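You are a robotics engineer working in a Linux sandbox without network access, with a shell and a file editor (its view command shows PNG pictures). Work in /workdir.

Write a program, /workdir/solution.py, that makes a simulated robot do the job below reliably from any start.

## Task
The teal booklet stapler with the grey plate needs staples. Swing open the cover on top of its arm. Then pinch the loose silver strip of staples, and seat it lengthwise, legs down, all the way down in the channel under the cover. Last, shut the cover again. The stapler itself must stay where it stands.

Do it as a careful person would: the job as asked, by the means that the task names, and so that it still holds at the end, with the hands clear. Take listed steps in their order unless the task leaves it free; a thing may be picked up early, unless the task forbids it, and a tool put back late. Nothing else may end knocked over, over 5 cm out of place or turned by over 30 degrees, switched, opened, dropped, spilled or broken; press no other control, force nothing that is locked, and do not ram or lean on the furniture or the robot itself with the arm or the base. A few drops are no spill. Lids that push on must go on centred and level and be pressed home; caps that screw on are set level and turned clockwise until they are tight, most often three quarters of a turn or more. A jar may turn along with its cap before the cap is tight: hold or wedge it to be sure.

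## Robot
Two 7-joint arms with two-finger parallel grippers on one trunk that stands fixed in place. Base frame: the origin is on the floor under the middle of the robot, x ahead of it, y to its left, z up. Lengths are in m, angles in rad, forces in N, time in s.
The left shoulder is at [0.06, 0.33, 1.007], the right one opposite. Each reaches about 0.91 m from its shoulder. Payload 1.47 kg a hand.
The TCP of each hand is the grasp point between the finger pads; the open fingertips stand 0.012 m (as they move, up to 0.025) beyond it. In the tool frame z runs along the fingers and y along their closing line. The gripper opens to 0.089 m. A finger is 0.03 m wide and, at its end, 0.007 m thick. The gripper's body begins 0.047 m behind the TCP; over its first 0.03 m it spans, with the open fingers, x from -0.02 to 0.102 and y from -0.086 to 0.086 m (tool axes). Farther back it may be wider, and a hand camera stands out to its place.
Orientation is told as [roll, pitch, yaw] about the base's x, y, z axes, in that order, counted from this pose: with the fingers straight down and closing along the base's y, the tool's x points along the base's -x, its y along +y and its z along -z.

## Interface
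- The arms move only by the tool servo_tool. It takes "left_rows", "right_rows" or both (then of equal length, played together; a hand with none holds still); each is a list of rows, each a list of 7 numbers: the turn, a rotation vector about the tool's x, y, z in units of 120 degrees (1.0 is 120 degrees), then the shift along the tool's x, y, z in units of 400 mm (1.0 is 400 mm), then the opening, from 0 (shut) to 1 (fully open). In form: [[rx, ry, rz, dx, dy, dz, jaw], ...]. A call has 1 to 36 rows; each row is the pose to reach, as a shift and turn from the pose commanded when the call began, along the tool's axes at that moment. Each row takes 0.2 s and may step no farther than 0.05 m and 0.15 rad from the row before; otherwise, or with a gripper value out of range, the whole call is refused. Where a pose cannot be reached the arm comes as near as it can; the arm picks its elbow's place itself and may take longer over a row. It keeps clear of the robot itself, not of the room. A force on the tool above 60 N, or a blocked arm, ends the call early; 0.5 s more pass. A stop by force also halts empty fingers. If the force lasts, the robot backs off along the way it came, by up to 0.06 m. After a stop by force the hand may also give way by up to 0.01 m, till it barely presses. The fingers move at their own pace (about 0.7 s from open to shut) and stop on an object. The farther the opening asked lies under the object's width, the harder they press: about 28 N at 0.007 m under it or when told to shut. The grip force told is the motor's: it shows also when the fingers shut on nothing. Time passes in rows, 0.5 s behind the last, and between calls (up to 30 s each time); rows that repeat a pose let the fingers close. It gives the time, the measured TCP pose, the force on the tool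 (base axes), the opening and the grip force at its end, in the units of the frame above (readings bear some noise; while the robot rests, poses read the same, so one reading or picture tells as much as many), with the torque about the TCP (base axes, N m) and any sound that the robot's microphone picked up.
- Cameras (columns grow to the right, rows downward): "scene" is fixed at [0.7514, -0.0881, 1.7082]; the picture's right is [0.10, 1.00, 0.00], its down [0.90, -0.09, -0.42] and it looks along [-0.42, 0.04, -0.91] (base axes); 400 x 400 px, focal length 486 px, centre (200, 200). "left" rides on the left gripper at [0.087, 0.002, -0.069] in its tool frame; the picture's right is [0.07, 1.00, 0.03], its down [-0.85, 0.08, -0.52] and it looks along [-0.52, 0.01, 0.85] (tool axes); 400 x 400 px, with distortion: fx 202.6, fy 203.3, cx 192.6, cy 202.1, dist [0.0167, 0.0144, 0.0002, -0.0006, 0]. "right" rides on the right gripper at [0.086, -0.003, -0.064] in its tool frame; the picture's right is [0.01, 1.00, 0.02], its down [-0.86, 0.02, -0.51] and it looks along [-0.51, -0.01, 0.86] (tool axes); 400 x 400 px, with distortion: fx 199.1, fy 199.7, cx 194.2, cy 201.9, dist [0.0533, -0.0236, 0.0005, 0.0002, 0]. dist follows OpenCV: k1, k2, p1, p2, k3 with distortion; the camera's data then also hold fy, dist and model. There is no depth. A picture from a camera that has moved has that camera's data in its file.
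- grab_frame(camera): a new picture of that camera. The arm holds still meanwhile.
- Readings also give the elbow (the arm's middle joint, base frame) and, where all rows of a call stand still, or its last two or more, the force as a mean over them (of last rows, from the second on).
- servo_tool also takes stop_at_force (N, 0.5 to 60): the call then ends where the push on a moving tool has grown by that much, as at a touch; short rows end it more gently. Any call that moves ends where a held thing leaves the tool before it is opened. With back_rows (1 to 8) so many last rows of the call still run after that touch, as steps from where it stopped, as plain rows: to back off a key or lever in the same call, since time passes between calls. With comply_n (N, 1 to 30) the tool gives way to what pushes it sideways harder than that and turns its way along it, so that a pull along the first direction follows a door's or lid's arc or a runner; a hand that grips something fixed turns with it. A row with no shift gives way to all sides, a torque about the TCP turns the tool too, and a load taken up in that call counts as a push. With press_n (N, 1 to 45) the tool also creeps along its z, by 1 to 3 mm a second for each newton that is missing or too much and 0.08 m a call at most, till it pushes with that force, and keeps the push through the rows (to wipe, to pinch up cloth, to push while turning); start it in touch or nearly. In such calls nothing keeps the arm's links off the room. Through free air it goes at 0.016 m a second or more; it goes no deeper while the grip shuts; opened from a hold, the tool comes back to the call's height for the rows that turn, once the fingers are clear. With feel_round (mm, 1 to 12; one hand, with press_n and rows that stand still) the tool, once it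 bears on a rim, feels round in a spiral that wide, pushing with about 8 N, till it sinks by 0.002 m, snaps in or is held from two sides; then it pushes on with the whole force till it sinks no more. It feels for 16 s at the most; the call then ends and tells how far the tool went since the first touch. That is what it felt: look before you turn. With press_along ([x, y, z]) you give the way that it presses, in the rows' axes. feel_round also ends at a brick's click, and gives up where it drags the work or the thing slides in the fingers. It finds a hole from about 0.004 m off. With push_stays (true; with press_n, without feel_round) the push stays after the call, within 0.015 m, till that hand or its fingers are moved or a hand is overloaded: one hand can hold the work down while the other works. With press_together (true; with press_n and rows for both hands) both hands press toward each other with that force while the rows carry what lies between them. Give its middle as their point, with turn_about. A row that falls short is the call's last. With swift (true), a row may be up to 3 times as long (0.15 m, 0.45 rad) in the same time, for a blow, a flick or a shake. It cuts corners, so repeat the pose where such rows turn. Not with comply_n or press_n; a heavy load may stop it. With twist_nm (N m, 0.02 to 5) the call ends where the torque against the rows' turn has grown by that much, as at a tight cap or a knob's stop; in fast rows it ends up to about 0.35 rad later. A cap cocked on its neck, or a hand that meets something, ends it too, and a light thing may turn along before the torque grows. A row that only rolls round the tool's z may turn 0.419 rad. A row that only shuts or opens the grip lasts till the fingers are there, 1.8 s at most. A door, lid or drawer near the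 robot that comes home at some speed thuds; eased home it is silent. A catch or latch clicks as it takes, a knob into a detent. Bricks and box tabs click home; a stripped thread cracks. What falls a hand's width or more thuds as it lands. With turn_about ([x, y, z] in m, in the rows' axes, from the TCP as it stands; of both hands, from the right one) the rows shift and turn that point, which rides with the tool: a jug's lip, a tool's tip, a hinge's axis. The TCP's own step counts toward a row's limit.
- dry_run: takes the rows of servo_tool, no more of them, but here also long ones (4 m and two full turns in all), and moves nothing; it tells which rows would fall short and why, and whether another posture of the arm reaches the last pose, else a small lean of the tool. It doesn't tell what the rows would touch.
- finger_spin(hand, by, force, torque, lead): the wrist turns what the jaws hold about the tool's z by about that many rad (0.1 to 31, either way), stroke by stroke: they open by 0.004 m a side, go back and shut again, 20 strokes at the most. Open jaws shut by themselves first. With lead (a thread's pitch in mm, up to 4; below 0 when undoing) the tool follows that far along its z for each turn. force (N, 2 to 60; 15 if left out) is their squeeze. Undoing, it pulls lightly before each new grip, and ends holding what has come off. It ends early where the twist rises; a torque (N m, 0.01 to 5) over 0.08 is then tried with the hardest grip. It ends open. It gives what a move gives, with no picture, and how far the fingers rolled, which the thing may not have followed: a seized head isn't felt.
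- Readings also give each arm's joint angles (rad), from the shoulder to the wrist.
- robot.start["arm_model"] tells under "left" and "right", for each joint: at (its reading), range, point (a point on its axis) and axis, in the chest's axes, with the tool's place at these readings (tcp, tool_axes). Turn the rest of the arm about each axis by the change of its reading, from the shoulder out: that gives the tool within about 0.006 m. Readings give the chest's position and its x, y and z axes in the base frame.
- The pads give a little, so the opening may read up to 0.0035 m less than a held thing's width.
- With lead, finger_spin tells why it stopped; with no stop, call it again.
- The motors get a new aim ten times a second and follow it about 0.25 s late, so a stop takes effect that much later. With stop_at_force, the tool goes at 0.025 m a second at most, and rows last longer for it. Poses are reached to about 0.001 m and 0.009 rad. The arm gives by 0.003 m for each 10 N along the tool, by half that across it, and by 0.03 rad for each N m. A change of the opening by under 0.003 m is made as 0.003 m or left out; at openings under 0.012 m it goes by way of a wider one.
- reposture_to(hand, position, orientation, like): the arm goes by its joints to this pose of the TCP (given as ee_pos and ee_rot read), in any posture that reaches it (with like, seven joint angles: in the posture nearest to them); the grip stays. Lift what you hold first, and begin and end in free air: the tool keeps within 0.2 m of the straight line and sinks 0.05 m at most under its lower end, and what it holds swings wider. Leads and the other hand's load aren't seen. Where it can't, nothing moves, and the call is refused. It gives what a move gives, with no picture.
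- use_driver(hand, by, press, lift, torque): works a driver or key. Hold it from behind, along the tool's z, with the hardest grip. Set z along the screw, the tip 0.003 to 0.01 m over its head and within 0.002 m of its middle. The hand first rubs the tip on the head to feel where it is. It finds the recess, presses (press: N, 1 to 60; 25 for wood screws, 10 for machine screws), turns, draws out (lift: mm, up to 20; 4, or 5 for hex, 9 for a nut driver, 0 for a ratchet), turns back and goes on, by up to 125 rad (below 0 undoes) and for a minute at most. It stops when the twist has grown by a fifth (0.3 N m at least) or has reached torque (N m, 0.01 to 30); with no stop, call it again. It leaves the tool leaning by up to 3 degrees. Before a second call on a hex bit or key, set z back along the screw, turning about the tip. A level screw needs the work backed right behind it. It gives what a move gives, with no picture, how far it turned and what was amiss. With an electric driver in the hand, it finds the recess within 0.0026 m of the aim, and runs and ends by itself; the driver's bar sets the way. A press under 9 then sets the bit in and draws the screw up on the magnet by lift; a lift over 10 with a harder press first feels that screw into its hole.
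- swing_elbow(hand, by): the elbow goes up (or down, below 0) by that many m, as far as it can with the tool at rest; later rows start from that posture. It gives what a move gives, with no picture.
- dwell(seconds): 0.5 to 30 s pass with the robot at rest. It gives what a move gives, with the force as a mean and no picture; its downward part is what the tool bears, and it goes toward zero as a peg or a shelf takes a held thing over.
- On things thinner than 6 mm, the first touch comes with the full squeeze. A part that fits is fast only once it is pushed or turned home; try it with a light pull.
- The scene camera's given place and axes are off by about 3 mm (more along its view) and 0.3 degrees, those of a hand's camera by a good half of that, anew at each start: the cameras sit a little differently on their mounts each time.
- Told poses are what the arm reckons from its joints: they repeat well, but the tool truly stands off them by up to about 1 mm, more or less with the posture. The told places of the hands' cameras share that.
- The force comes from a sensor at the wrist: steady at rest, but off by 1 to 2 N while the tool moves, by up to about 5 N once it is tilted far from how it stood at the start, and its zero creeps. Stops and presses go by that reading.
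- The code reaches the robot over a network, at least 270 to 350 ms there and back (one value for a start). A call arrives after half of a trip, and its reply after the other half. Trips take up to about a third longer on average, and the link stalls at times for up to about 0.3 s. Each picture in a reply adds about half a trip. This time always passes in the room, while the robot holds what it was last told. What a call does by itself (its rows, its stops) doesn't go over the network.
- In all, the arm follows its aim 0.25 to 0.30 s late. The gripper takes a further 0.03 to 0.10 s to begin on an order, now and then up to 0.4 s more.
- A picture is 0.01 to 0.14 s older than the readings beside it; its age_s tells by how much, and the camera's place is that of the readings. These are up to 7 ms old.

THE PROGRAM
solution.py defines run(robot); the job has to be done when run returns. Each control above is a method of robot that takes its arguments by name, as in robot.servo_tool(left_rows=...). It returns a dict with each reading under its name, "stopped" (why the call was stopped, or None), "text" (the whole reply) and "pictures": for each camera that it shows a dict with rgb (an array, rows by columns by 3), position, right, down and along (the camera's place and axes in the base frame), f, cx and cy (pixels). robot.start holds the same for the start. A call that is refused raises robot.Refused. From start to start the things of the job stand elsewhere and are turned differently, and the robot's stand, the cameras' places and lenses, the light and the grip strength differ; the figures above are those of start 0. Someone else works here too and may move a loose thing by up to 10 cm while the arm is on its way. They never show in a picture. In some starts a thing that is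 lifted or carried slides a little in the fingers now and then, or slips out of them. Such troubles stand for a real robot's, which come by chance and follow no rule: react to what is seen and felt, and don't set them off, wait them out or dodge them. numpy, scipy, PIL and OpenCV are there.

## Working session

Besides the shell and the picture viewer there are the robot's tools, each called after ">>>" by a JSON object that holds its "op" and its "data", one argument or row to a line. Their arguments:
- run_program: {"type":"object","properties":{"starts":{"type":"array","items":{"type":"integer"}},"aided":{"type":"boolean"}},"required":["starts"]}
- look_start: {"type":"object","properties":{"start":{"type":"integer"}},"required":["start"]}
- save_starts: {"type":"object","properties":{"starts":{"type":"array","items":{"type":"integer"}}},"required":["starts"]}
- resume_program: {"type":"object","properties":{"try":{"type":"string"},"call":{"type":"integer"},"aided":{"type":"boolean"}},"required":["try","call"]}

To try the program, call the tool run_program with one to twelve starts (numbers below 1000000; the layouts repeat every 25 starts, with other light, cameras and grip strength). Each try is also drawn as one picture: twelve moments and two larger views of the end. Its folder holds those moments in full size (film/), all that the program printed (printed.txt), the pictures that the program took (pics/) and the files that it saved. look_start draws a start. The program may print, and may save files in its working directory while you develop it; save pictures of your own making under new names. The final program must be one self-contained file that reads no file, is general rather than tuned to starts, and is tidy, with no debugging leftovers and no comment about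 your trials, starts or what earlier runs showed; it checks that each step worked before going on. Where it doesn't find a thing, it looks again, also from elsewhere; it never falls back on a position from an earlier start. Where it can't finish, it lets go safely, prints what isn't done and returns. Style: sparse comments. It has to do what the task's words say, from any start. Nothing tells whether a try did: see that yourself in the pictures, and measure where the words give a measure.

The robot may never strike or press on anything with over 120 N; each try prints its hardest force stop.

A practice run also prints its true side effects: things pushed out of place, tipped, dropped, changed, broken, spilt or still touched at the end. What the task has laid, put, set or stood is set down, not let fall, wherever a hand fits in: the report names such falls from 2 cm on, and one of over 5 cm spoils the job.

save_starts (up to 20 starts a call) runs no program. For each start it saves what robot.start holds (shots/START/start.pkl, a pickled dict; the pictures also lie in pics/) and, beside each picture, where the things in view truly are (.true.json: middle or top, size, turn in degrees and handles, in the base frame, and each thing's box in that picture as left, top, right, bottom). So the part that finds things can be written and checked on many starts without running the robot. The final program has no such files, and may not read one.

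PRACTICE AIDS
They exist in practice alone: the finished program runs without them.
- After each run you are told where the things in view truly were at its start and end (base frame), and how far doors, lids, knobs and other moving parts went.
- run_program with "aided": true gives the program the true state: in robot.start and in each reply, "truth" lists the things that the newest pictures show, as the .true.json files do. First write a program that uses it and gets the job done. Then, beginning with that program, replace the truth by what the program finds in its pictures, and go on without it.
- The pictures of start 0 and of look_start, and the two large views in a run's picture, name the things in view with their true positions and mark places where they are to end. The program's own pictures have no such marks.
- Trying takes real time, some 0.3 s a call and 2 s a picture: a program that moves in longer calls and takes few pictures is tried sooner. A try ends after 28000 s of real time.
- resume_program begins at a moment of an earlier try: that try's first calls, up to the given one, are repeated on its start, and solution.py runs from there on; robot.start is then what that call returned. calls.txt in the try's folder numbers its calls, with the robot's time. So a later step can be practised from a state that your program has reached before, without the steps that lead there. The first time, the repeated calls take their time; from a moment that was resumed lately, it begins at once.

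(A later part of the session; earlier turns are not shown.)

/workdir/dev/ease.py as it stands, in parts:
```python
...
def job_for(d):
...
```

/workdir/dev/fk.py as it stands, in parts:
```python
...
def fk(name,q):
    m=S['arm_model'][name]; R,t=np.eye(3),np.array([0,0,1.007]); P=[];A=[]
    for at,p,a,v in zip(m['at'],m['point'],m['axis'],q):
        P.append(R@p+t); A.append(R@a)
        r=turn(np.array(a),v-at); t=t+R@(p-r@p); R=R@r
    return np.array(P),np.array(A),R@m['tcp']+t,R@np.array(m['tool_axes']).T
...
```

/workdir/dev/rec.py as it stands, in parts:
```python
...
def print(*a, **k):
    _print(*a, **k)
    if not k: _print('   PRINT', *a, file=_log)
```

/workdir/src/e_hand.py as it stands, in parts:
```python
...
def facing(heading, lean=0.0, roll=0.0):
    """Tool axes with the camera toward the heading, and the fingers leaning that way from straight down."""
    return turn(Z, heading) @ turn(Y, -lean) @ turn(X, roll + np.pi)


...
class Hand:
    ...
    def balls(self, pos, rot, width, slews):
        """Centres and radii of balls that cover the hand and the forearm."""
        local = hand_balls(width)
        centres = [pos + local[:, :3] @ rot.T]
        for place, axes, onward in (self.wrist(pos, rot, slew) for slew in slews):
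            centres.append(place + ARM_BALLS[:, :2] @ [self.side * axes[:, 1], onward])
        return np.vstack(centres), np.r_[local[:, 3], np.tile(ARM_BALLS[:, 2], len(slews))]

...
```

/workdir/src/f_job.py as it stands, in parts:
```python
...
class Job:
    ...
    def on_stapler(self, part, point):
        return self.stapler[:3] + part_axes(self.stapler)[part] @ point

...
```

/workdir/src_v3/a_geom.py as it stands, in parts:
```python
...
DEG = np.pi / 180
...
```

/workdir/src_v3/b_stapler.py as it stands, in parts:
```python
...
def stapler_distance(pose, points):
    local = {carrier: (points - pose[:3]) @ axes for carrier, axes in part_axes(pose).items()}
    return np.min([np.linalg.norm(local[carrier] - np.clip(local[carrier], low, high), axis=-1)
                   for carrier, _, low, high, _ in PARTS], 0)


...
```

>>> {"op": "run_program", "data": {
  "starts": [401,406,408,409,410,414,416,417,419,420,422,424]
}}

```text
start 401: the program ran to its end; ended at 235 s after 139 calls; force stops 0; side effects: none; picture: runs/112_start401/film.png
truly, at the start (base frame, m): stapler cover middle [0.515, -0.012, 0.879], turned to 15.4 degrees (shut 0.0, open 100.0); strip of staples middle [0.581, 0.221, 0.798], turned -114.0 degrees; stapler magazine top [0.532, -0.012, 0.843], turned 91.0 degrees; book middle [0.581, -0.261, 0.897], turned 30.0 degrees; stapler arm middle [0.532, -0.012, 0.842], turned to -0.0 degrees (shut 0.0, open 11.0); booklet stapler middle [0.563, -0.012, 0.826], turned 91.0 degrees
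truly, at the end (base frame, m): stapler cover middle [0.522, -0.012, 0.86], turned to -0.0 degrees (shut 0.0, open 100.0); strip of staples middle [80.29, 18.42, -100.002], turned -179.0 degrees; stapler magazine top [0.532, -0.012, 0.843], turned 91.0 degrees; book middle [0.581, -0.261, 0.897], turned 30.0 degrees; bottle of craft paint middle [0.616, 0.378, 0.843], turned -78.0 degrees
truly, parts that move: stapler cover turns from 0 (shut) to 100 (open) degrees: 15.4 at the start, -0 to 98.1 on the way, -0 at the end; stapler arm turns from 0 (shut) to 11 (open) degrees: -0 at the start, -0 to 3.4 on the way, -0 at the end; embosser lever turns from 0 (shut) to 20 (open) degrees: -0 at the start, -0 to -0 on the way, -0 at the end; postal scale tare button slides from 0 (shut) to 2 (open) mm: -0 at the start, -0 to -0 on the way, -0 at the end; tag punch lever turns from 0 (shut) to 22 (open) degrees: -0 at the start, -0 to -0 on the way, -0 at the end
The stapler is loaded and shut.

start 406: the program ran to its end; ended at 221 s after 135 calls; force stops 0; side effects: none; picture: runs/112_start406/film.png
truly, at the start (base frame, m): stapler cover middle [0.551, -0.179, 0.856], turned to -0.0 degrees (shut 0.0, open 100.0); strip of staples middle [0.502, 0.11, 0.794], turned -130.0 degrees; stapler magazine top [0.56, -0.182, 0.839], turned 72.0 degrees; stapler arm middle [0.56, -0.182, 0.838], turned to -0.0 degrees (shut 0.0, open 11.0)
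truly, at the end (base frame, m): stapler cover middle [0.551, -0.179, 0.856], turned to -0.0 degrees (shut 0.0, open 100.0); strip of staples middle [81.021, 14.882, -100.006], turned -18.0 degrees; stapler magazine top [0.56, -0.182, 0.839], turned 72.0 degrees
truly, parts that move: stapler cover turns from 0 (shut) to 100 (open) degrees: -0 at the start, -0 to 95.5 on the way, -0 at the end; stapler arm turns from 0 (shut) to 11 (open) degrees: -0 at the start, -0 to -0 on the way, -0 at the end; embosser lever turns from 0 (shut) to 20 (open) degrees: -0 at the start, -0 to -0 on the way, -0 at the end; postal scale tare button slides from 0 (shut) to 2 (open) mm: -0 at the start, -0 to -0 on the way, -0 at the end; tag punch lever turns from 0 (shut) to 22 (open) degrees: -0 at the start, -0 to -0 on the way, -0 at the end
The stapler is loaded and shut.

start 408: the program ran to its end; ended at 376 s after 211 calls; force stops 0; side effects: none; picture: runs/112_start408/film.png
truly, at the start (base frame, m): stapler cover middle [0.572, -0.095, 0.878], turned to 11.0 degrees (shut 0.0, open 100.0); strip of staples middle [0.603, 0.076, 0.803], turned 66.0 degrees; stapler magazine top [0.586, -0.091, 0.847], turned 105.0 degrees; book middle [0.528, -0.359, 0.909], turned 126.0 degrees; stapler arm middle [0.586, -0.091, 0.847], turned to -0.0 degrees (shut 0.0, open 11.0); pot of basil middle [0.538, 0.32, 0.925], turned -57.0 degrees
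truly, at the end (base frame, m): stapler cover middle [0.572, -0.094, 0.864], turned to -0.0 degrees (shut 0.0, open 100.0); strip of staples middle [0.527, -0.105, 0.839], turned 15.0 degrees; stapler magazine top [0.581, -0.092, 0.847], turned 105.0 degrees; book middle [0.528, -0.359, 0.909], turned 126.0 degrees; pot of basil middle [0.538, 0.32, 0.925], turned -57.0 degrees
truly, parts that move: stapler cover turns from 0 (shut) to 100 (open) degrees: 11 at the start, -0 to 96.7 on the way, -0 at the end; stapler arm turns from 0 (shut) to 11 (open) degrees: -0 at the start, -0 to 3.5 on the way, -0 at the end; embosser lever turns from 0 (shut) to 20 (open) degrees: -0 at the start, -0 to -0 on the way, -0 at the end; postal scale tare button slides from 0 (shut) to 2 (open) mm: -0 at the start, -0 to -0 on the way, -0 at the end; tag punch lever turns from 0 (shut) to 22 (open) degrees: -0 at the start, -0 to -0 on the way, -0 at the end; bag sealer time dial turns from -90 (shut) to 90 (open) degrees: -90 at the start, -90 to -90 on the way, -90 at the end
The stapler is loaded and shut.

start 409: the program ran to its end; ended at 1024 s after 559 calls; force stops 0; side effects: none; picture: runs/112_start409/film.png
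truly, at the start (base frame, m): stapler cover middle [0.575, 0.037, 0.868], turned to -0.0 degrees (shut 0.0, open 100.0); strip of staples middle [0.664, 0.309, 0.807], turned -22.0 degrees; stapler magazine top [0.585, 0.035, 0.851], turned 83.0 degrees; bottle of hardener middle [0.525, 0.199, 0.883], turned -50.0 degrees
truly, at the end (base frame, m): stapler cover middle [0.478, 0.05, 0.927], turned to 94.1 degrees (shut 0.0, open 100.0); strip of staples middle [0.532, 0.043, 0.844], turned 176.0 degrees; stapler magazine top [0.586, 0.037, 0.851], turned 83.0 degrees; bottle of hardener middle [0.525, 0.199, 0.883], turned -50.0 degrees
truly, parts that move: stapler cover turns from 0 (shut) to 100 (open) degrees: -0 at the start, -0 to 94.4 on the way, 94.1 at the end; stapler arm turns from 0 (shut) to 11 (open) degrees: -0 at the start, -0 to -0 on the way, -0 at the end; embosser lever turns from 0 (shut) to 20 (open) degrees: -0 at the start, -0 to -0 on the way, -0 at the end; postal scale tare button slides from 0 (shut) to 2 (open) mm: -0 at the start, -0 to -0 on the way, -0 at the end; tag punch lever turns from 0 (shut) to 22 (open) degrees: -0 at the start, -0 to -0 on the way, -0 at the end; sharpener shavings drawer slides from 0 (shut) to 70 (open) mm: 0 at the start, 0 to 0 on the way, 0 at the end; badge press die slides from 0 (shut) to 90 (open) mm: 0 at the start, 0 to 0 on the way, 0 at the end; badge press ram slides from 0 (shut) to 31 (open) mm: -0 at the start, -0 to -0 on the way, -0 at the end
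The strip slipped from the fingers.
Could not seat the strip: the strip was not found.
Could not seat the strip: the strip was not found.
Could not seat the strip: the strip was not found.
Could not seat the strip: the strip was not found.
Could not seat the strip: the strip was not found.
Could not seat the strip: the strip was not found.
Not done: seat the strip, shut the cover.

start 410: the program ran to its end; ended at 297 s after 180 calls; force stops 0; side effects: none; picture: runs/112_start410/film.png
truly, at the start (base frame, m): stapler cover middle [0.568, -0.098, 0.874], turned to -0.0 degrees (shut 0.0, open 100.0); strip of staples middle [0.547, 0.228, 0.812], turned -29.0 degrees; stapler magazine top [0.578, -0.099, 0.857], turned 83.0 degrees
truly, at the end (base frame, m): stapler cover middle [0.566, -0.098, 0.874], turned to -0.0 degrees (shut 0.0, open 100.0); strip of staples middle [0.521, -0.092, 0.849], turned 173.0 degrees; stapler magazine top [0.576, -0.099, 0.857], turned 83.0 degrees; mug middle [0.514, -0.366, 0.857], turned -147.0 degrees
truly, parts that move: stapler cover turns from 0 (shut) to 100 (open) degrees: -0 at the start, -0 to 97.5 on the way, -0 at the end; stapler arm turns from 0 (shut) to 11 (open) degrees: -0 at the start, -0 to -0 on the way, -0 at the end; embosser lever turns from 0 (shut) to 20 (open) degrees: -0 at the start, -0 to -0 on the way, -0 at the end; postal scale tare button slides from 0 (shut) to 2 (open) mm: -0 at the start, -0 to -0 on the way, -0 at the end; tag punch lever turns from 0 (shut) to 22 (open) degrees: -0 at the start, -0 to -0 on the way, -0 at the end
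The stapler is loaded and shut.

start 414: the program ran to its end; ended at 302 s after 182 calls; force stops 0; side effects: none; picture: runs/112_start414/film.png
truly, at the start (base frame, m): stapler cover middle [0.601, 0.011, 0.873], turned to 7.0 degrees (shut 0.0, open 100.0); strip of staples middle [0.663, 0.183, 0.802], turned 8.0 degrees; stapler magazine top [0.613, 0.012, 0.847], turned 93.0 degrees; bottle of craft paint middle [0.572, -0.195, 0.846], turned 79.0 degrees; book middle [0.543, 0.391, 0.914], turned -86.0 degrees; stapler arm middle [0.613, 0.012, 0.846], turned to -0.0 degrees (shut 0.0, open 11.0)
truly, at the end (base frame, m): stapler cover middle [0.599, 0.013, 0.864], turned to -0.0 degrees (shut 0.0, open 100.0); strip of staples middle [0.553, 0.008, 0.839], turned 2.0 degrees; stapler magazine top [0.609, 0.013, 0.847], turned 92.0 degrees; book middle [0.543, 0.391, 0.914], turned -86.0 degrees
truly, parts that move: stapler cover turns from 0 (shut) to 100 (open) degrees: 7 at the start, -0 to 92.1 on the way, -0 at the end; stapler arm turns from 0 (shut) to 11 (open) degrees: -0 at the start, -0 to -0 on the way, -0 at the end; tag punch lever turns from 0 (shut) to 22 (open) degrees: -0 at the start, -0 to -0 on the way, -0 at the end; postal scale tare button slides from 0 (shut) to 2 (open) mm: -0 at the start, -0 to -0 on the way, -0 at the end; embosser lever turns from 0 (shut) to 20 (open) degrees: -0 at the start, -0 to -0 on the way, -0 at the end
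The stapler is loaded and shut.

start 416: the program ran to its end; ended at 398 s after 227 calls; force stops 0; side effects: none; picture: runs/112_start416/film.png
truly, at the start (base frame, m): stapler cover middle [0.523, -0.02, 0.878], turned to 11.4 degrees (shut 0.0, open 100.0); strip of staples middle [0.602, 0.312, 0.802], turned 157.0 degrees; stapler magazine top [0.537, -0.019, 0.846], turned 93.0 degrees; stapler arm middle [0.537, -0.019, 0.846], turned to -0.0 degrees (shut 0.0, open 11.0)
truly, at the end (base frame, m): stapler cover middle [0.527, -0.02, 0.863], turned to -0.0 degrees (shut 0.0, open 100.0); strip of staples middle [79.556, 21.297, -99.998], turned 4.0 degrees; stapler magazine top [0.537, -0.019, 0.846], turned 93.0 degrees
truly, parts that move: stapler cover turns from 0 (shut) to 100 (open) degrees: 11.4 at the start, -0 to 96.1 on the way, -0 at the end; stapler arm turns from 0 (shut) to 11 (open) degrees: -0 at the start, -0 to -0 on the way, -0 at the end; embosser lever turns from 0 (shut) to 20 (open) degrees: -0 at the start, -0 to -0 on the way, -0 at the end; postal scale tare button slides from 0 (shut) to 2 (open) mm: -0 at the start, -0 to -0 on the way, -0 at the end; tag punch lever turns from 0 (shut) to 22 (open) degrees: -0 at the start, -0 to -0 on the way, -0 at the end
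The strip slipped from the fingers.
The strip slipped from the fingers.
The stapler is loaded and shut.

start 417: the program ran to its end; ended at 343 s after 194 calls; force stops 0; side effects: none; picture: runs/112_start417/film.png
truly, at the start (base frame, m): stapler cover middle [0.572, -0.078, 0.856], turned to -0.0 degrees (shut 0.0, open 100.0); strip of staples middle [0.774, -0.047, 0.795], turned 103.0 degrees; stapler magazine top [0.582, -0.079, 0.84], turned 89.0 degrees; cream cleanser flip lid middle [0.556, 0.211, 1.003], turned to -0.0 degrees (shut 0.0, open 150.0); cream cleanser middle [0.556, 0.211, 0.895], turned -93.0 degrees
truly, at the end (base frame, m): stapler cover middle [0.574, -0.076, 0.856], turned to -0.0 degrees (shut 0.0, open 100.0); stapler magazine top [0.584, -0.077, 0.84], turned 89.0 degrees; cream cleanser flip lid middle [0.556, 0.211, 1.003], turned to -0.0 degrees (shut 0.0, open 150.0); cream cleanser middle [0.556, 0.211, 0.895], turned -93.0 degrees; can of dog food middle [0.629, -0.282, 0.846], turned 53.0 degrees
truly, parts that move: stapler cover turns from 0 (shut) to 100 (open) degrees: -0 at the start, -0 to 97.2 on the way, -0 at the end; cream cleanser flip lid turns from 0 (shut) to 150 (open) degrees: -0 at the start, -0 to -0 on the way, -0 at the end; stapler arm turns from 0 (shut) to 11 (open) degrees: -0 at the start, -0 to 0.3 on the way, -0 at the end; postal scale tare button slides from 0 (shut) to 2 (open) mm: -0 at the start, -0 to -0 on the way, -0 at the end; tag punch lever turns from 0 (shut) to 22 (open) degrees: -0 at the start, -0 to -0 on the way, -0 at the end; embosser lever turns from 0 (shut) to 20 (open) degrees: -0 at the start, -0 to -0 on the way, -0 at the end
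Could not open the cover: the arm does not reach.
The stapler is loaded and shut.

start 419: the program ran to its end; ended at 611 s after 342 calls; force stops 1, the hardest at 81 N; side effects: none; picture: runs/112_start419/film.png
truly, at the start (base frame, m): stapler cover middle [0.586, -0.134, 0.882], turned to 14.5 degrees (shut 0.0, open 100.0); strip of staples middle [0.535, 0.078, 0.802], turned 105.0 degrees; stapler magazine top [0.602, -0.138, 0.846], turned 74.0 degrees; book middle [0.559, -0.395, 0.912], turned -129.0 degrees; stapler arm middle [0.602, -0.138, 0.846], turned to -0.0 degrees (shut 0.0, open 11.0)
truly, at the end (base frame, m): stapler cover middle [0.611, -0.142, 0.863], turned to -0.0 degrees (shut 0.0, open 100.0); strip of staples middle [0.568, -0.126, 0.839], turned -17.0 degrees; stapler magazine top [0.621, -0.145, 0.846], turned 73.0 degrees; book middle [0.559, -0.395, 0.912], turned -129.0 degrees
truly, parts that move: stapler cover turns from 0 (shut) to 100 (open) degrees: 14.5 at the start, -0 to 100 on the way, -0 at the end; stapler arm turns from 0 (shut) to 11 (open) degrees: -0 at the start, -0 to 4.7 on the way, -0 at the end; embosser lever turns from 0 (shut) to 20 (open) degrees: -0 at the start, -0 to -0 on the way, -0 at the end; postal scale tare button slides from 0 (shut) to 2 (open) mm: -0 at the start, -0 to -0 on the way, -0 at the end; tag punch lever turns from 0 (shut) to 22 (open) degrees: -0 at the start, -0 to -0 on the way, -0 at the end; bag sealer time dial turns from -90 (shut) to 90 (open) degrees: -90 at the start, -90 to -90 on the way, -90 at the end
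Could not seat the strip: stopped in row 2 (left hand): the force on the tool passed its limit at 81 N (the readings are from after the stop); the commanded pose is now the measured one.
The stapler is loaded and shut.

start 420: the program ran to its end; ended at 244 s after 146 calls; force stops 0; side effects: none; picture: runs/112_start420/film.png
truly, at the start (base frame, m): stapler cover middle [0.573, -0.147, 0.857], turned to -0.0 degrees (shut 0.0, open 100.0); strip of staples middle [0.649, 0.115, 0.796], turned -146.0 degrees; stapler magazine top [0.582, -0.15, 0.84], turned 76.0 degrees; stapler arm middle [0.582, -0.15, 0.839], turned to -0.0 degrees (shut 0.0, open 11.0); bottle of craft paint middle [0.564, -0.42, 0.842], turned 12.0 degrees
truly, at the end (base frame, m): stapler cover middle [0.572, -0.148, 0.857], turned to -0.0 degrees (shut 0.0, open 100.0); strip of staples middle [80.944, 15.351, -100.004], turned 165.0 degrees; stapler magazine top [0.582, -0.15, 0.84], turned 75.0 degrees; bottle of craft paint middle [0.564, -0.42, 0.842], turned 12.0 degrees
truly, parts that move: stapler cover turns from 0 (shut) to 100 (open) degrees: -0 at the start, -0 to 94.3 on the way, -0 at the end; stapler arm turns from 0 (shut) to 11 (open) degrees: -0 at the start, -0 to -0 on the way, -0 at the end; postal scale tare button slides from 0 (shut) to 2 (open) mm: -0 at the start, -0 to -0 on the way, -0 at the end; tag punch lever turns from 0 (shut) to 22 (open) degrees: -0 at the start, -0 to -0 on the way, -0 at the end; embosser lever turns from 0 (shut) to 20 (open) degrees: -0 at the start, -0 to -0 on the way, -0 at the end
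The stapler is loaded and shut.

start 422: the program ran to its end; ended at 233 s after 140 calls; force stops 0; side effects: none; picture: runs/112_start422/film.png
truly, at the start (base frame, m): stapler cover middle [0.529, -0.059, 0.864], turned to -0.0 degrees (shut 0.0, open 100.0); strip of staples middle [0.552, 0.173, 0.803], turned -141.0 degrees; stapler magazine top [0.539, -0.061, 0.848], turned 78.0 degrees; box of crackers middle [0.537, -0.351, 0.91], turned 57.0 degrees; stapler arm middle [0.539, -0.061, 0.847], turned to -0.0 degrees (shut 0.0, open 11.0); book middle [0.637, 0.415, 0.911], turned -8.0 degrees
truly, at the end (base frame, m): stapler cover middle [0.53, -0.058, 0.864], turned to -0.0 degrees (shut 0.0, open 100.0); strip of staples middle [81.894, 8.935, -99.997], turned 168.0 degrees; stapler magazine top [0.539, -0.06, 0.848], turned 78.0 degrees; box of crackers middle [0.537, -0.351, 0.91], turned 57.0 degrees
truly, parts that move: stapler cover turns from 0 (shut) to 100 (open) degrees: -0 at the start, -0 to 96.7 on the way, -0 at the end; stapler arm turns from 0 (shut) to 11 (open) degrees: -0 at the start, -0 to 0.5 on the way, -0 at the end; embosser lever turns from 0 (shut) to 20 (open) degrees: -0 at the start, -0 to -0 on the way, -0 at the end; tag punch lever turns from 0 (shut) to 22 (open) degrees: -0 at the start, -0 to -0 on the way, -0 at the end; postal scale tare button slides from 0 (shut) to 2 (open) mm: -0 at the start, -0 to -0 on the way, -0 at the end
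The stapler is loaded and shut.

start 424: the program ran to its end; ended at 231 s after 130 calls; force stops 0; side effects: none; picture: runs/112_start424/film.png
truly, at the start (base frame, m): stapler cover middle [0.594, -0.101, 0.874], turned to 13.4 degrees (shut 0.0, open 100.0); strip of staples middle [0.674, 0.276, 0.795], turned 81.0 degrees; stapler magazine top [0.61, -0.102, 0.839], turned 90.0 degrees; stapler arm middle [0.61, -0.102, 0.839], turned to -0.0 degrees (shut 0.0, open 11.0)
truly, at the end (base frame, m): stapler cover middle [0.6, -0.101, 0.856], turned to -0.0 degrees (shut 0.0, open 100.0); strip of staples middle [0.554, -0.098, 0.832], turned -2.0 degrees; stapler magazine top [0.609, -0.101, 0.839], turned 90.0 degrees
truly, parts that move: stapler cover turns from 0 (shut) to 100 (open) degrees: 13.4 at the start, -0 to 92.7 on the way, -0 at the end; stapler arm turns from 0 (shut) to 11 (open) degrees: -0 at the start, -0 to -0 on the way, -0 at the end; postal scale tare button slides from 0 (shut) to 2 (open) mm: -0 at the start, -0 to -0 on the way, -0 at the end; tag punch lever turns from 0 (shut) to 22 (open) degrees: -0 at the start, -0 to -0 on the way, -0 at the end; embosser lever turns from 0 (shut) to 20 (open) degrees: -0 at the start, -0 to -0 on the way, -0 at the end; bag sealer time dial turns from -90 (shut) to 90 (open) degrees: -90 at the start, -90 to -90 on the way, -90 at the end
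The stapler is loaded and shut.
```

```bash
cd /workdir && n=$(grep -n 'slipped' runs/112_start409/log.txt | head -1 | cut -d: -f1); sed -n "$((n-14)),$((n+22))p" runs/112_start409/log.txt | grep -v dry_run | sed 's/seat_strip\///g' | cut -c1-190; echo ======; n=$(grep -n 'PRINT' runs/112_start419/log.txt | head -1 | cut -d: -f1); sed -n "$((n-22)),$((n+3))p" runs/112_start419/log.txt | grep -v dry_run | sed 's/seat_strip\///g' | cut -c1-220
```

```text
89 t138.3 carry/lift_strip/lift_strip/settle l1 p[662.8 305.7 839.7] f[-0.5  0.2  0.3] op0.0635 q10,32,3,100,-48,53,112
90 t141.8 carry/lift_strip/lift_strip/touch l19 p[663.4 305.8 829.5] f[-0.2  0.1  0.7] op0.0635 q8,33,5,100,-50,52,114 ## stopped in row 13 (left hand): the force on the tool changed by as m
91 t142.8 carry/lift_strip/lift_strip l1 p[662.  306.3 833.6] f[-0.5 -0.3  0.3] op0.0635 q8,32,5,100,-49,53,113
92 t144.6 carry/lift_strip/lift_strip/grip l1 p[663.1 305.8 833.4] f[-0.7  0.   0.5] op0.0520 q8,32,5,100,-49,53,113
93 t146.2 carry/lift_strip/lift_strip l3 p[663.  305.9 853.3] f[-0.5 -0.1  0. ] op0.0520 q8,30,5,100,-48,54,111
95 t149.4 carry/lay_in/travel l10 p[645.1 242.5 946.9] f[-0.3  0.  -0.1] op0.0520 q4,12,11,115,-47,38,76
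97 t152.7 carry/lay_in/travel l10 p[615.6 136.5 947.3] f[-0.4 -0.2  0.1] op0.0520 q-20,9,39,128,3,10,-26
99 t155.8 carry/lay_in/travel l10 p[588.7  40.4 927.2] f[ 0.  -0.1  0.1] op0.0520 q-36,34,64,112,3,33,-84
100 t158.0 carry/lay_in/travel swing_elbow q-16,22,41,111,30,37,-101
102 t159.1 carry/lay_in/travel l1 p[588.8  41.3 922. ] f[-0.3  0.   0.5] op0.0467 q-16,22,41,111,30,36,-102 ## stopped in row 1 (left hand): the held thing left the tool; the commanded pose 
   PRINT The strip slipped from the fingers.
104 t161.6 lies_in_channel/travel l5 p[600.2  41.5 911.1] f[-0.3 -0.8 -0.3] op0.0000 q-12,30,36,100,23,48,-92
   arrived left slew -14 room 49 off [-0.2  0.2 -0.1]
105 t167.8 lies_in_channel/touch l28 p[605.   40.8 886.9] f[-0.2 -0.6  0.9] op0.0000 q-11,33,35,100,22,46,-93 ## stopped in row 27 (left hand): the force on the tool changed by as much as wa
   over_floor 1.3
106 t172.1 lies_in_channel l13 p[599.9  41.1 910.6] f[-0.3  0.3  0.4] op0.0000 q-12,30,36,100,23,48,-92
108 t174.0 lies_in_channel/travel l4 p[547.8  47.1 900.6] f[-0.7 -0.5  0. ] op0.0000 q-16,21,40,114,29,44,-97
   arrived left slew -20 room 19 off [-0.9 -0.  -0.5]
109 t179.7 lies_in_channel/touch l28 p[552.1  46.9 880.1] f[-0.6  0.1  0.4] op0.0000 q-15,24,39,113,28,41,-98 ## stopped in row 24 (left hand): the force on the tool changed by as much as wa
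   over_floor 4.8
110 t183.2 lies_in_channel l13 p[547.6  47.3 904.2] f[-0.5 -0.3  0.1] op0.0000 q-16,21,40,113,30,44,-97
112 t186.6 reach_strip/sight_strip/look_for_strip/hover/park/travel l10 p[ 533.9   74.2 1169.1] f[-0.4  0.   0. ] op0.0000 q-21,3,38,89,30,78,-77
114 t189.7 reach_strip/sight_strip/look_for_strip/hover/park/travel l10 p[ 399.6  340.3 1170.5] f[-0.7  0.1 -0.1] op0.0000 q-42,-42,19,121,27,85,-46
116 t191.6 reach_strip/sight_strip/look_for_strip/hover/park/travel l4 p[ 359.2  419.2 1169.8] f[-0.3 -0.1  0.3] op0.0000 q-50,-43,16,121,20,88,-36
   arrived left slew -21 room 318 off [-0.8 -0.8 -0.2]
118 t195.3 reach_strip/sight_strip/look_for_strip/hover/approach/travel r10 p[ 472.5 -189.7 1169.9] f[-0.2 -0.2  0.2] op0.0885 q-44,-31,44,107,26,81,-16
======
108 t177.8 reach_strip/hover/approach/travel l10 p[ 471.6  191.8 1170. ] f[ 0.6 -0.2 -0.2] op0.0716 q7,-29,14,121,-8,60,30
110 t181.1 reach_strip/hover/approach/travel l10 p[ 570.4  -11.2 1111.4] f[0.2 0.1 0. ] op0.0716 q8,10,41,97,-53,61,81
112 t182.7 reach_strip/hover/approach/travel l2 p[ 570.7  -11.3 1051.3] f[ 0.5 -0.1 -0.3] op0.0716 q9,12,39,104,-58,56,89
114 t184.5 reach_strip/hover/approach/travel l2 p[570.3 -10.8 992. ] f[ 0.7 -0.1 -0.3] op0.0716 q10,15,37,108,-65,52,97
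116 t186.3 reach_strip/hover/approach/travel l2 p[571.3 -11.2 932.1] f[ 0.6  0.1 -0.4] op0.0716 q13,21,34,110,-73,50,105
118 t187.9 reach_strip/hover/approach/travel l2 p[569.6 -16.3 882. ] f[-1.9 -1.4 13.7] op0.0716 q12,26,34,111,-79,48,112
120 t189.3 reach_strip/hover/approach/travel l1 p[569.7 -27.5 874. ] f[-6.9 -0.5 41.5] op0.0716 q11,27,34,111,-80,43,114
   arrived left slew 49 room 2 off [ -1.3 -16.2  31.1]
121 t189.3 reach_strip grab_frame
   near r0.02 0.75 [574.9 -12.6 800.2] 103 legs down
   groove 0.001 (1, 0)
   groove 0.000 (-1, 0)
   grasp left merit 3.03 heading 13 lean 45 chan 1.01
122 t192.6 carry/lift_strip/lift_strip/settle l1 p[572.  -30.4 871.4] f[-6.1  0.8 47.3] op0.0637 q10,28,34,110,-79,41,113
123 t193.8 carry/lift_strip/lift_strip/settle l2 p[569.2 -37.2 866.7] f[-1.1 -1.9 -1.9] op0.0637 q9,28,35,110,-77,37,111 ## stops so far: 1, the hardest at 81 N ## stopped in row 2 (left hand): the force on the tool pass
   PRINT Could not seat the strip: stopped in row 2 (left hand): the force on the tool passed its limit at 81 N (the readings are from after the stop); the commanded pose is now the measured one.
124 t195.3 withdraw l3 p[553.6 -32.3 891.9] f[ 0.8 -0.1 -0.1] op0.0637 q10,23,36,114,-76,40,113 ## stops so far: 1, the hardest at 81 N
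126 t197.0 withdraw/park/travel l2 p[551.2 -34.8 948. ] f[ 0.9  0.  -0.6] op0.0637 q8,17,38,113,-66,42,103 ## stops so far: 1, the hardest at 81 N
```

View /workdir/runs/112_start419/film.png

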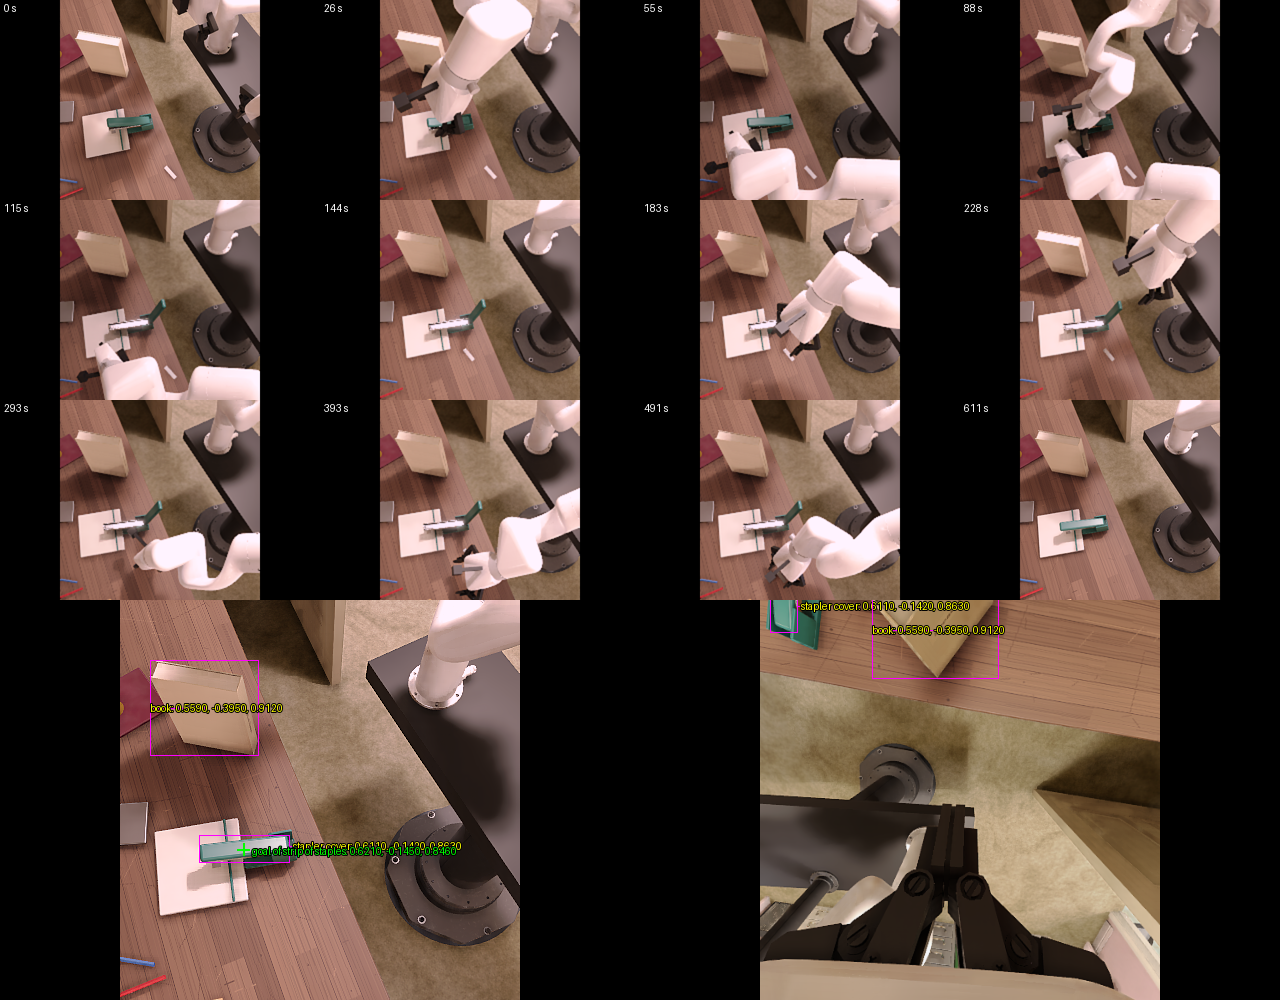

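```bash
cd /workdir && ls runs/112_start419/film; ls runs/112_start419/pics | tr '\n' ' ' | cut -c1-1500; cat dev/show.py; cat dev/fk.py | head -30
```

```text
00_0s.png
01_26s.png
02_55s.png
03_88s.png
04_115s.png
05_144s.png
06_183s.png
07_228s.png
08_293s.png
09_393s.png
10_491s.png
11_611s.png
000_left.json 000_left.png 000_right.json 000_right.png 000_scene.json 000_scene.png 004_left.json 004_left.png 005_right.json 005_right.png 007_left.json 007_left.png 008_right.json 008_right.png 011_left.json 011_left.png 012_right.json 012_right.png 014_left.json 014_left.png 015_right.json 015_right.png 018_left.json 018_left.png 019_right.json 019_right.png 021_left.json 021_left.png 022_right.json 022_right.png 025_left.json 025_left.png 026_right.json 026_right.png 028_left.json 028_left.png 029_right.json 029_right.png 032_left.json 032_left.png 033_right.json 033_right.png 045_left.json 045_left.png 063_right.json 063_right.png 077_right.json 077_right.png 092_left.json 092_left.png 099_left.json 099_left.png 102_left.json 102_left.png 106_left.json 106_left.png 122_right.json 122_right.png 146_left.json 146_left.png 162_left.json 162_left.png 163_right.json 163_right.png 165_left.json 165_left.png 167_right.json 167_right.png 169_left.json 169_left.png 170_right.json 170_right.png 172_left.json 172_left.png 173_right.json 173_right.png 175_left.json 175_left.png 176_right.json 176_right.png 179_left.json 179_left.png 180_right.json 180_right.png 182_left.json 182_left.png 183_right.json 183_right.png 185_left.json 185_left.png 186_right.json 186_right.png 188_left.json 188_left.png 189_right.json 189_right.png 202_right.json 202_right.png 230_left.json 230_left.png 245_right.json 245_right.png 272_left.json 272_left.png 289_right.json 289_right.png 315_left.json 315
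from data import *
# usage: show.py cols crop scale files...
cols=int(sys.argv[1]); c=eval(sys.argv[2]); k=float(sys.argv[3]); ims=[]
for f in sys.argv[4:]:
    v=load(f); im=v.rgb[c[1]:c[3],c[0]:c[2]] if c else v.rgb
    im=cv2.resize(im,None,fx=k,fy=k,interpolation=cv2.INTER_CUBIC); cv2.putText(im,f.split('/')[-2].split('_')[1][5:]+':'+v.tag[1:],(3,12),0,0.45,(255,0,0),1); ims.append(im)
save(ims,cols)
from data import *
import json
S=pickle.load(open(sorted(glob.glob('/workdir/shots/*/start.pkl'))[0],'rb'))
def fk(name,q):
    m=S['arm_model'][name]; R,t=np.eye(3),np.array([0,0,1.007]); P=[];A=[]
    for at,p,a,v in zip(m['at'],m['point'],m['axis'],q):
        P.append(R@p+t); A.append(R@a)
        r=turn(np.array(a),v-at); t=t+R@(p-r@p); R=R@r
    return np.array(P),np.array(A),R@m['tcp']+t,R@np.array(m['tool_axes']).T
if __name__=='__main__':
    d='/workdir/runs/092_start17'; c=json.load(open(d+'/pics/000_scene.json'))
    def pr(p):
        l=(p-np.array(c['position']))@np.array([c['right'],c['down'],c['along']]).T
        return tuple(np.int32(2.2*(l[:2]/l[2]*c['f']+[c['cx'],c['cy']]))),2.2*c['f']/l[2]
    ims=[]
    for f,qs in (('03_56s',dict(left=(5,52,28,73,12,44,26))),('10_210s',dict(left=(-126,-62,127,73,86,72,-1),right=(27,39,-37,100,89,84,-144)))):
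        im=cv2.resize(cv2.imread(f'{d}/film/{f}.png')[:,120:520,::-1],None,fx=2.2,fy=2.2,interpolation=cv2.INTER_CUBIC).copy()
        for n,q in qs.items():
            P,A,p,R=fk(n,np.radians(q)); print(n,P[3],P[4],A[4],A[5],p)
            pts=[*P,p]
            for a,b in zip(pts,pts[1:]): cv2.line(im,pr(a)[0],pr(b)[0],(255,0,0),1)
            for s in (0.05,0.1): cv2.circle(im,pr(P[5]+s*A[5])[0],3,(0,160,0),-1); cv2.circle(im,pr(P[5]-s*A[5])[0],3,(0,0,255),-1)
            k=np.sign(A[4]@(P[3]-P[4]))
            for s in (0.05,0.1,0.15,0.2,0.25,0.3): cv2.circle(im,pr(P[5]+k*s*A[4])[0],3,(255,0,255),-1)
            o=A[5]*(1 if n=='left' else -1); f5=k*A[4]
            for cen,r in [(P[5]+0.015*o,0.05),(P[5]+0.05*o,0.045),(P[5]+0.045*o+0.06*f5,0.04),(P[5]+0.015*o+0.12*f5,0.045),(P[5]+0.19*f5,0.045),(p-0.13*R[:,2],0.045),(p-0.18*R[:,2],0.045),(p-0.24*R[:,2],0.05),(p+R@[0.08,0,-0.068],0.027),(p+R@[0,0.02,-0.085],0.04),(p+R@[0,-0.02,-0.085],0.04)]:
                uv,sc=pr(cen); cv2.circle(im,uv,int(r*sc),(0,0,0),1)
        ims.append(im)
    save(ims,2)
```

```bash
cd /workdir/dev && grep -n ' fit' ../runs/112_start419/log.txt | head -6 | cut -c1-120; cat > ex32.py <<'E'
from ease import *
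from fk import fk
job=job_for('/workdir/runs/112_start419')
import re
l=[x for x in open('/workdir/runs/112_start419/log.txt') if x.startswith('   fit')][3]
job.stapler=np.array([float(v) for v in re.search(r'\[(.*?)\]',l)[1].split()])/[1e3,1e3,1e3,57.3,57.3]
h=job.hands[0]
for pos,q in (((571.3,-11.2,932.1),(13,21,34,110,-73,50,105)),((569.6,-16.3,882),(12,26,34,111,-79,48,112)),((569.7,-27.5,874),(11,27,34,111,-80,43,114)),((571,-11.3,843),(11,27,34,111,-80,43,114)),((571,-11.3,827),(11,27,34,111,-80,43,114))):
    pos=np.array(pos)/1000; P,A,p,R=fk('left',np.radians(q)); rot=facing(13*DEG,45*DEG)
    print('pos',pos,'fk',p.round(3), 'rot err',(Rotation.from_matrix(R@rot.T).as_rotvec()/DEG).round(1))
    for y in (-0.0155,0.0155):
        c=job.on_stapler('cover',(0.155,y,0)); print('  cover tip in tool',((c-pos)@rot*1000).round())
    print('  wrist',((P[5]-pos)@rot*1000).round(), 'axis', (A[5]@rot).round(2))
    for s in (0,49):
        c,r=h.balls(pos,rot,0.072,[s*DEG]); d=stapler_distance(job.stapler,c)-r; print('  slew',s,'gap',round(1000*d.min()),d.argmin(),len(d),((c[d.argmin()]-pos)@rot*1000).round())
E
python ex32.py
```

```text
29:   fit [ 520.2 -113.5  848.2  -15.9   14.3] d [-0.6  0.2 -1.8  0.1  0.3] ag 0.84 
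43:   fit [ 519.7 -114.2  848.   -15.9   14.3] d [-0.5 -0.7 -0.2 -0.1  0. ] ag 0.81 
60:   fit [ 519.3 -114.9  847.4  -15.7   13.1] d [-0.3 -0.6 -0.6  0.3 -1.2] ag 0.71 
86:   fit [ 519.2 -114.5  847.8  -15.6   97.2] d [-0.1  0.4  0.4  0.1  2.2] ag 0.80 
189:   fit [ 535.9 -117.4  849.3  -17.4  100.4] d [ 5.1  1.2 -3.7 -1.4  0.4] ag 0.79 
363:   fit [ 535.5 -119.   849.1  -17.5  100.5] d [-0.4 -1.6 -0.3 -0.1  0.1] ag 0.77 
pos [ 0.5713 -0.0112  0.9321] fk [ 0.572 -0.013  0.932] rot err [ 0.4 -0.1 -0.2]
  cover tip in tool [ -43.   79. -132.]
  cover tip in tool [ -33.   52. -122.]
  wrist [  19.  -71. -247.] axis [ 0.96  0.27 -0.  ]
  slew 0 gap 16 13 38 [  0.  20. -85.]
  slew 49 gap 16 13 38 [  0.  20. -85.]
pos [ 0.5696 -0.0163  0.882 ] fk [ 0.573 -0.01   0.883] rot err [-1.4  0.9  0.4]
  cover tip in tool [  -6.   75. -166.]
  cover tip in tool [   5.   48. -155.]
  wrist [  36.  -78. -243.] axis [0.93 0.36 0.02]
  slew 0 gap 0 31 38 [   0.    0. -180.]
  slew 49 gap 0 31 38 [   0.    0. -180.]
pos [ 0.5697 -0.0275  0.874 ] fk [ 0.572 -0.023  0.875] rot err [-5.8  2.1 -1. ]
  cover tip in tool [   2.   64. -170.]
  cover tip in tool [  12.   37. -159.]
  wrist [  44.  -94. -237.] axis [0.93 0.36 0.02]
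  slew 0 gap -11 31 38 [   0.    0. -180.]
  slew 49 gap -11 31 38 [   0.    0. -180.]
pos [ 0.571  -0.0113  0.843 ] fk [ 0.572 -0.023  0.875] rot err [-5.8  2.1 -1. ]
  cover tip in tool [  20.   79. -195.]
  cover tip in tool [  31.   52. -184.]
  wrist [  62.  -78. -262.] axis [0.93 0.36 0.02]
  slew 0 gap 5 31 38 [   0.    0. -180.]
  slew 49 gap 5 31 38 [   0.    0. -180.]
pos [ 0.571  -0.0113  0.827 ] fk [ 0.572 -0.023  0.875] rot err [-5.8  2.1 -1. ]
  cover tip in tool [  31.   79. -206.]
  cover tip in tool [  42.   52. -196.]
  wrist [  74.  -78. -274.] axis [0.93 0.36 0.02]
  slew 0 gap 1 12 38 [  0.  61. -51.]
  slew 49 gap 1 12 38 [  0.  61. -51.]
```

```bash
cd /workdir && python -c "
import cv2,numpy as np
a=[cv2.resize(cv2.imread('runs/112_start419/film/'+f)[:,120:520],None,fx=1.8,fy=1.8,interpolation=cv2.INTER_CUBIC) for f in ('06_183s.png','07_228s.png')]
cv2.imwrite('dev/m.png',np.hstack(a))"
```

```text
(no output)
```

View /workdir/dev/m.png

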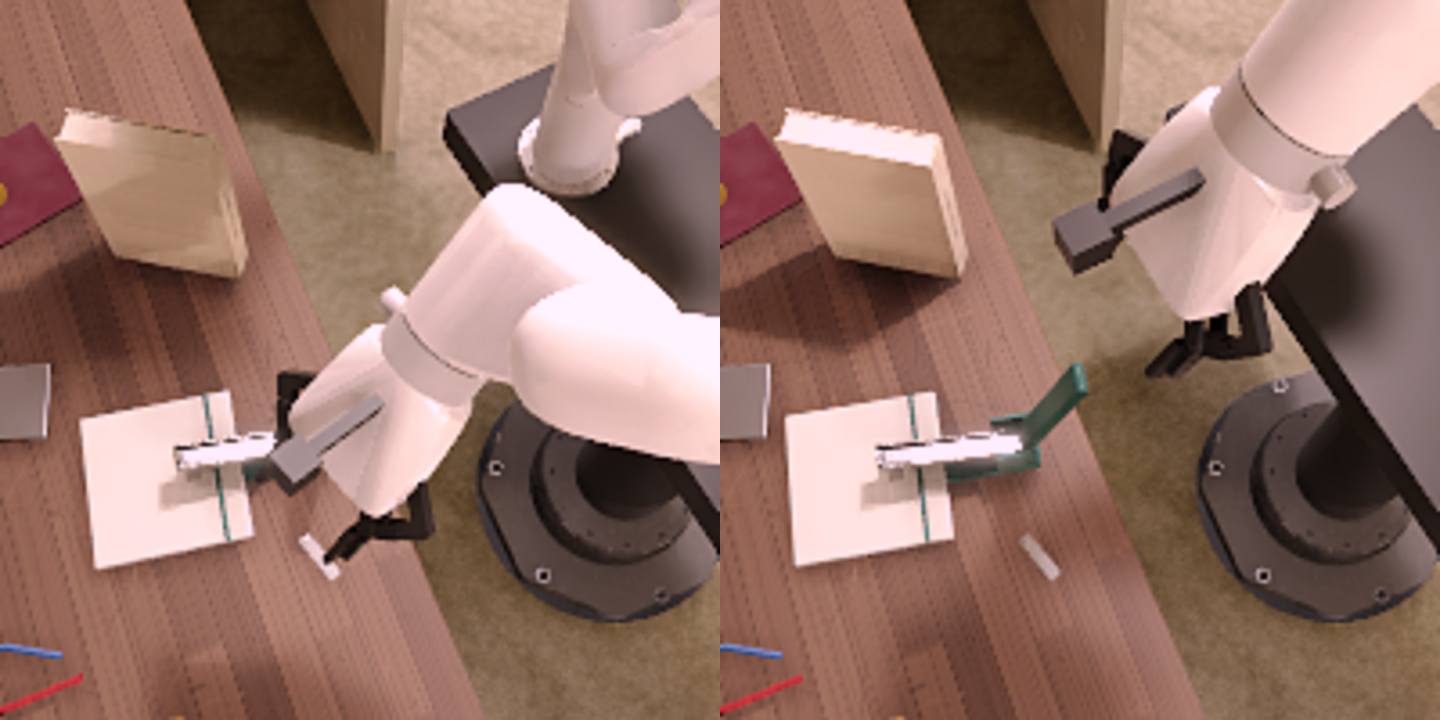

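```bash
cd /workdir && cat > dev/ex33.py <<'E'
import glob,re,numpy as np
R=[]
for f in glob.glob('/workdir/runs/1[01]*/log.txt')+glob.glob('/workdir/runs/099*/log.txt'):
    for l in open(f):
        m=re.match(r'(\d+) t\S+ (\S*travel) [lr]\d+ p\[(.*?)\] f\[(.*?)\]',l)
        if m: R.append((np.linalg.norm([float(v) for v in m[4].split()]),f.split('/')[-2],m[1],m[2][-40:],m[4]))
R.sort(reverse=True); print(len(R),np.percentile([r[0] for r in R],[50,90,99]))
for r in R[:14]: print(r)
E
python dev/ex33.py; python dev/show.py 3 None 1.3 $(ls runs/112_start409/v*.pkl | sed -n '22,27p'); ls runs/112_start409/v*.pkl | sed -n '22,27p'
```

```text
3456 [0.64031242 1.37840488 2.84604989]
(np.float64(42.072675218008186), '112_start419', '120', '_strip/reach_strip/hover/approach/travel', '-6.9 -0.5 41.5')
(np.float64(13.901798444805621), '112_start419', '118', '_strip/reach_strip/hover/approach/travel', '-1.9 -1.4 13.7')
(np.float64(4.907137658554118), '111_start22', '46', 'ver/open_cover/pry_catch/approach/travel', '-0.2 -1.  -4.8')
(np.float64(4.770744176750625), '111_start22', '64', 'over/pry_catch/release_plate/park/travel', '-0.4 -1.2 -4.6')
(np.float64(4.662617290749907), '111_start22', '48', 'ver/open_cover/pry_catch/approach/travel', '-0.7 -1.  -4.5')
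(np.float64(4.342810150121693), '101_start24', '236', 'seat_strip/reach_strip/hover/travel', ' 3.8  1.9 -0.9')
(np.float64(4.223742416388575), '111_start22', '44', 'ver/open_cover/pry_catch/approach/travel', '-0.2 -0.4 -4.2')
(np.float64(3.9736632972611052), '111_start22', '243', 'seat_strip/carry/lay_in/lay_in/travel', ' 0.3 -0.7 -3.9')
(np.float64(3.6069377593742864), '111_start22', '231', '_strip/reach_strip/hover/approach/travel', '-0.4 -1.4 -3.3')
(np.float64(3.5860842154082215), '101_start24', '34', 'open_cover/swing_up/hold_plate/travel', ' 3.4  1.1 -0.3')
(np.float64(3.552463933666322), '101_start24', '74', 'open_cover/swing_up/release_plate/travel', ' 3.4  0.9 -0.5')
(np.float64(3.492849839314596), '111_start22', '130', 'rip/look_for_strip/hover/approach/travel', ' 0.8  0.  -3.4')
(np.float64(3.4014702703389896), '101_start24', '37', 'open_cover/swing_up/hold_plate/travel', ' 3.3  0.8 -0.2')
(np.float64(3.3734255586865998), '111_start22', '233', '_strip/reach_strip/hover/approach/travel', ' 0.  -0.7 -3.3')
runs/112_start409/v078.pkl
runs/112_start409/v085.pkl
runs/112_start409/v088.pkl
runs/112_start409/v130.pkl
runs/112_start409/v140.pkl
runs/112_start409/v141.pkl
```

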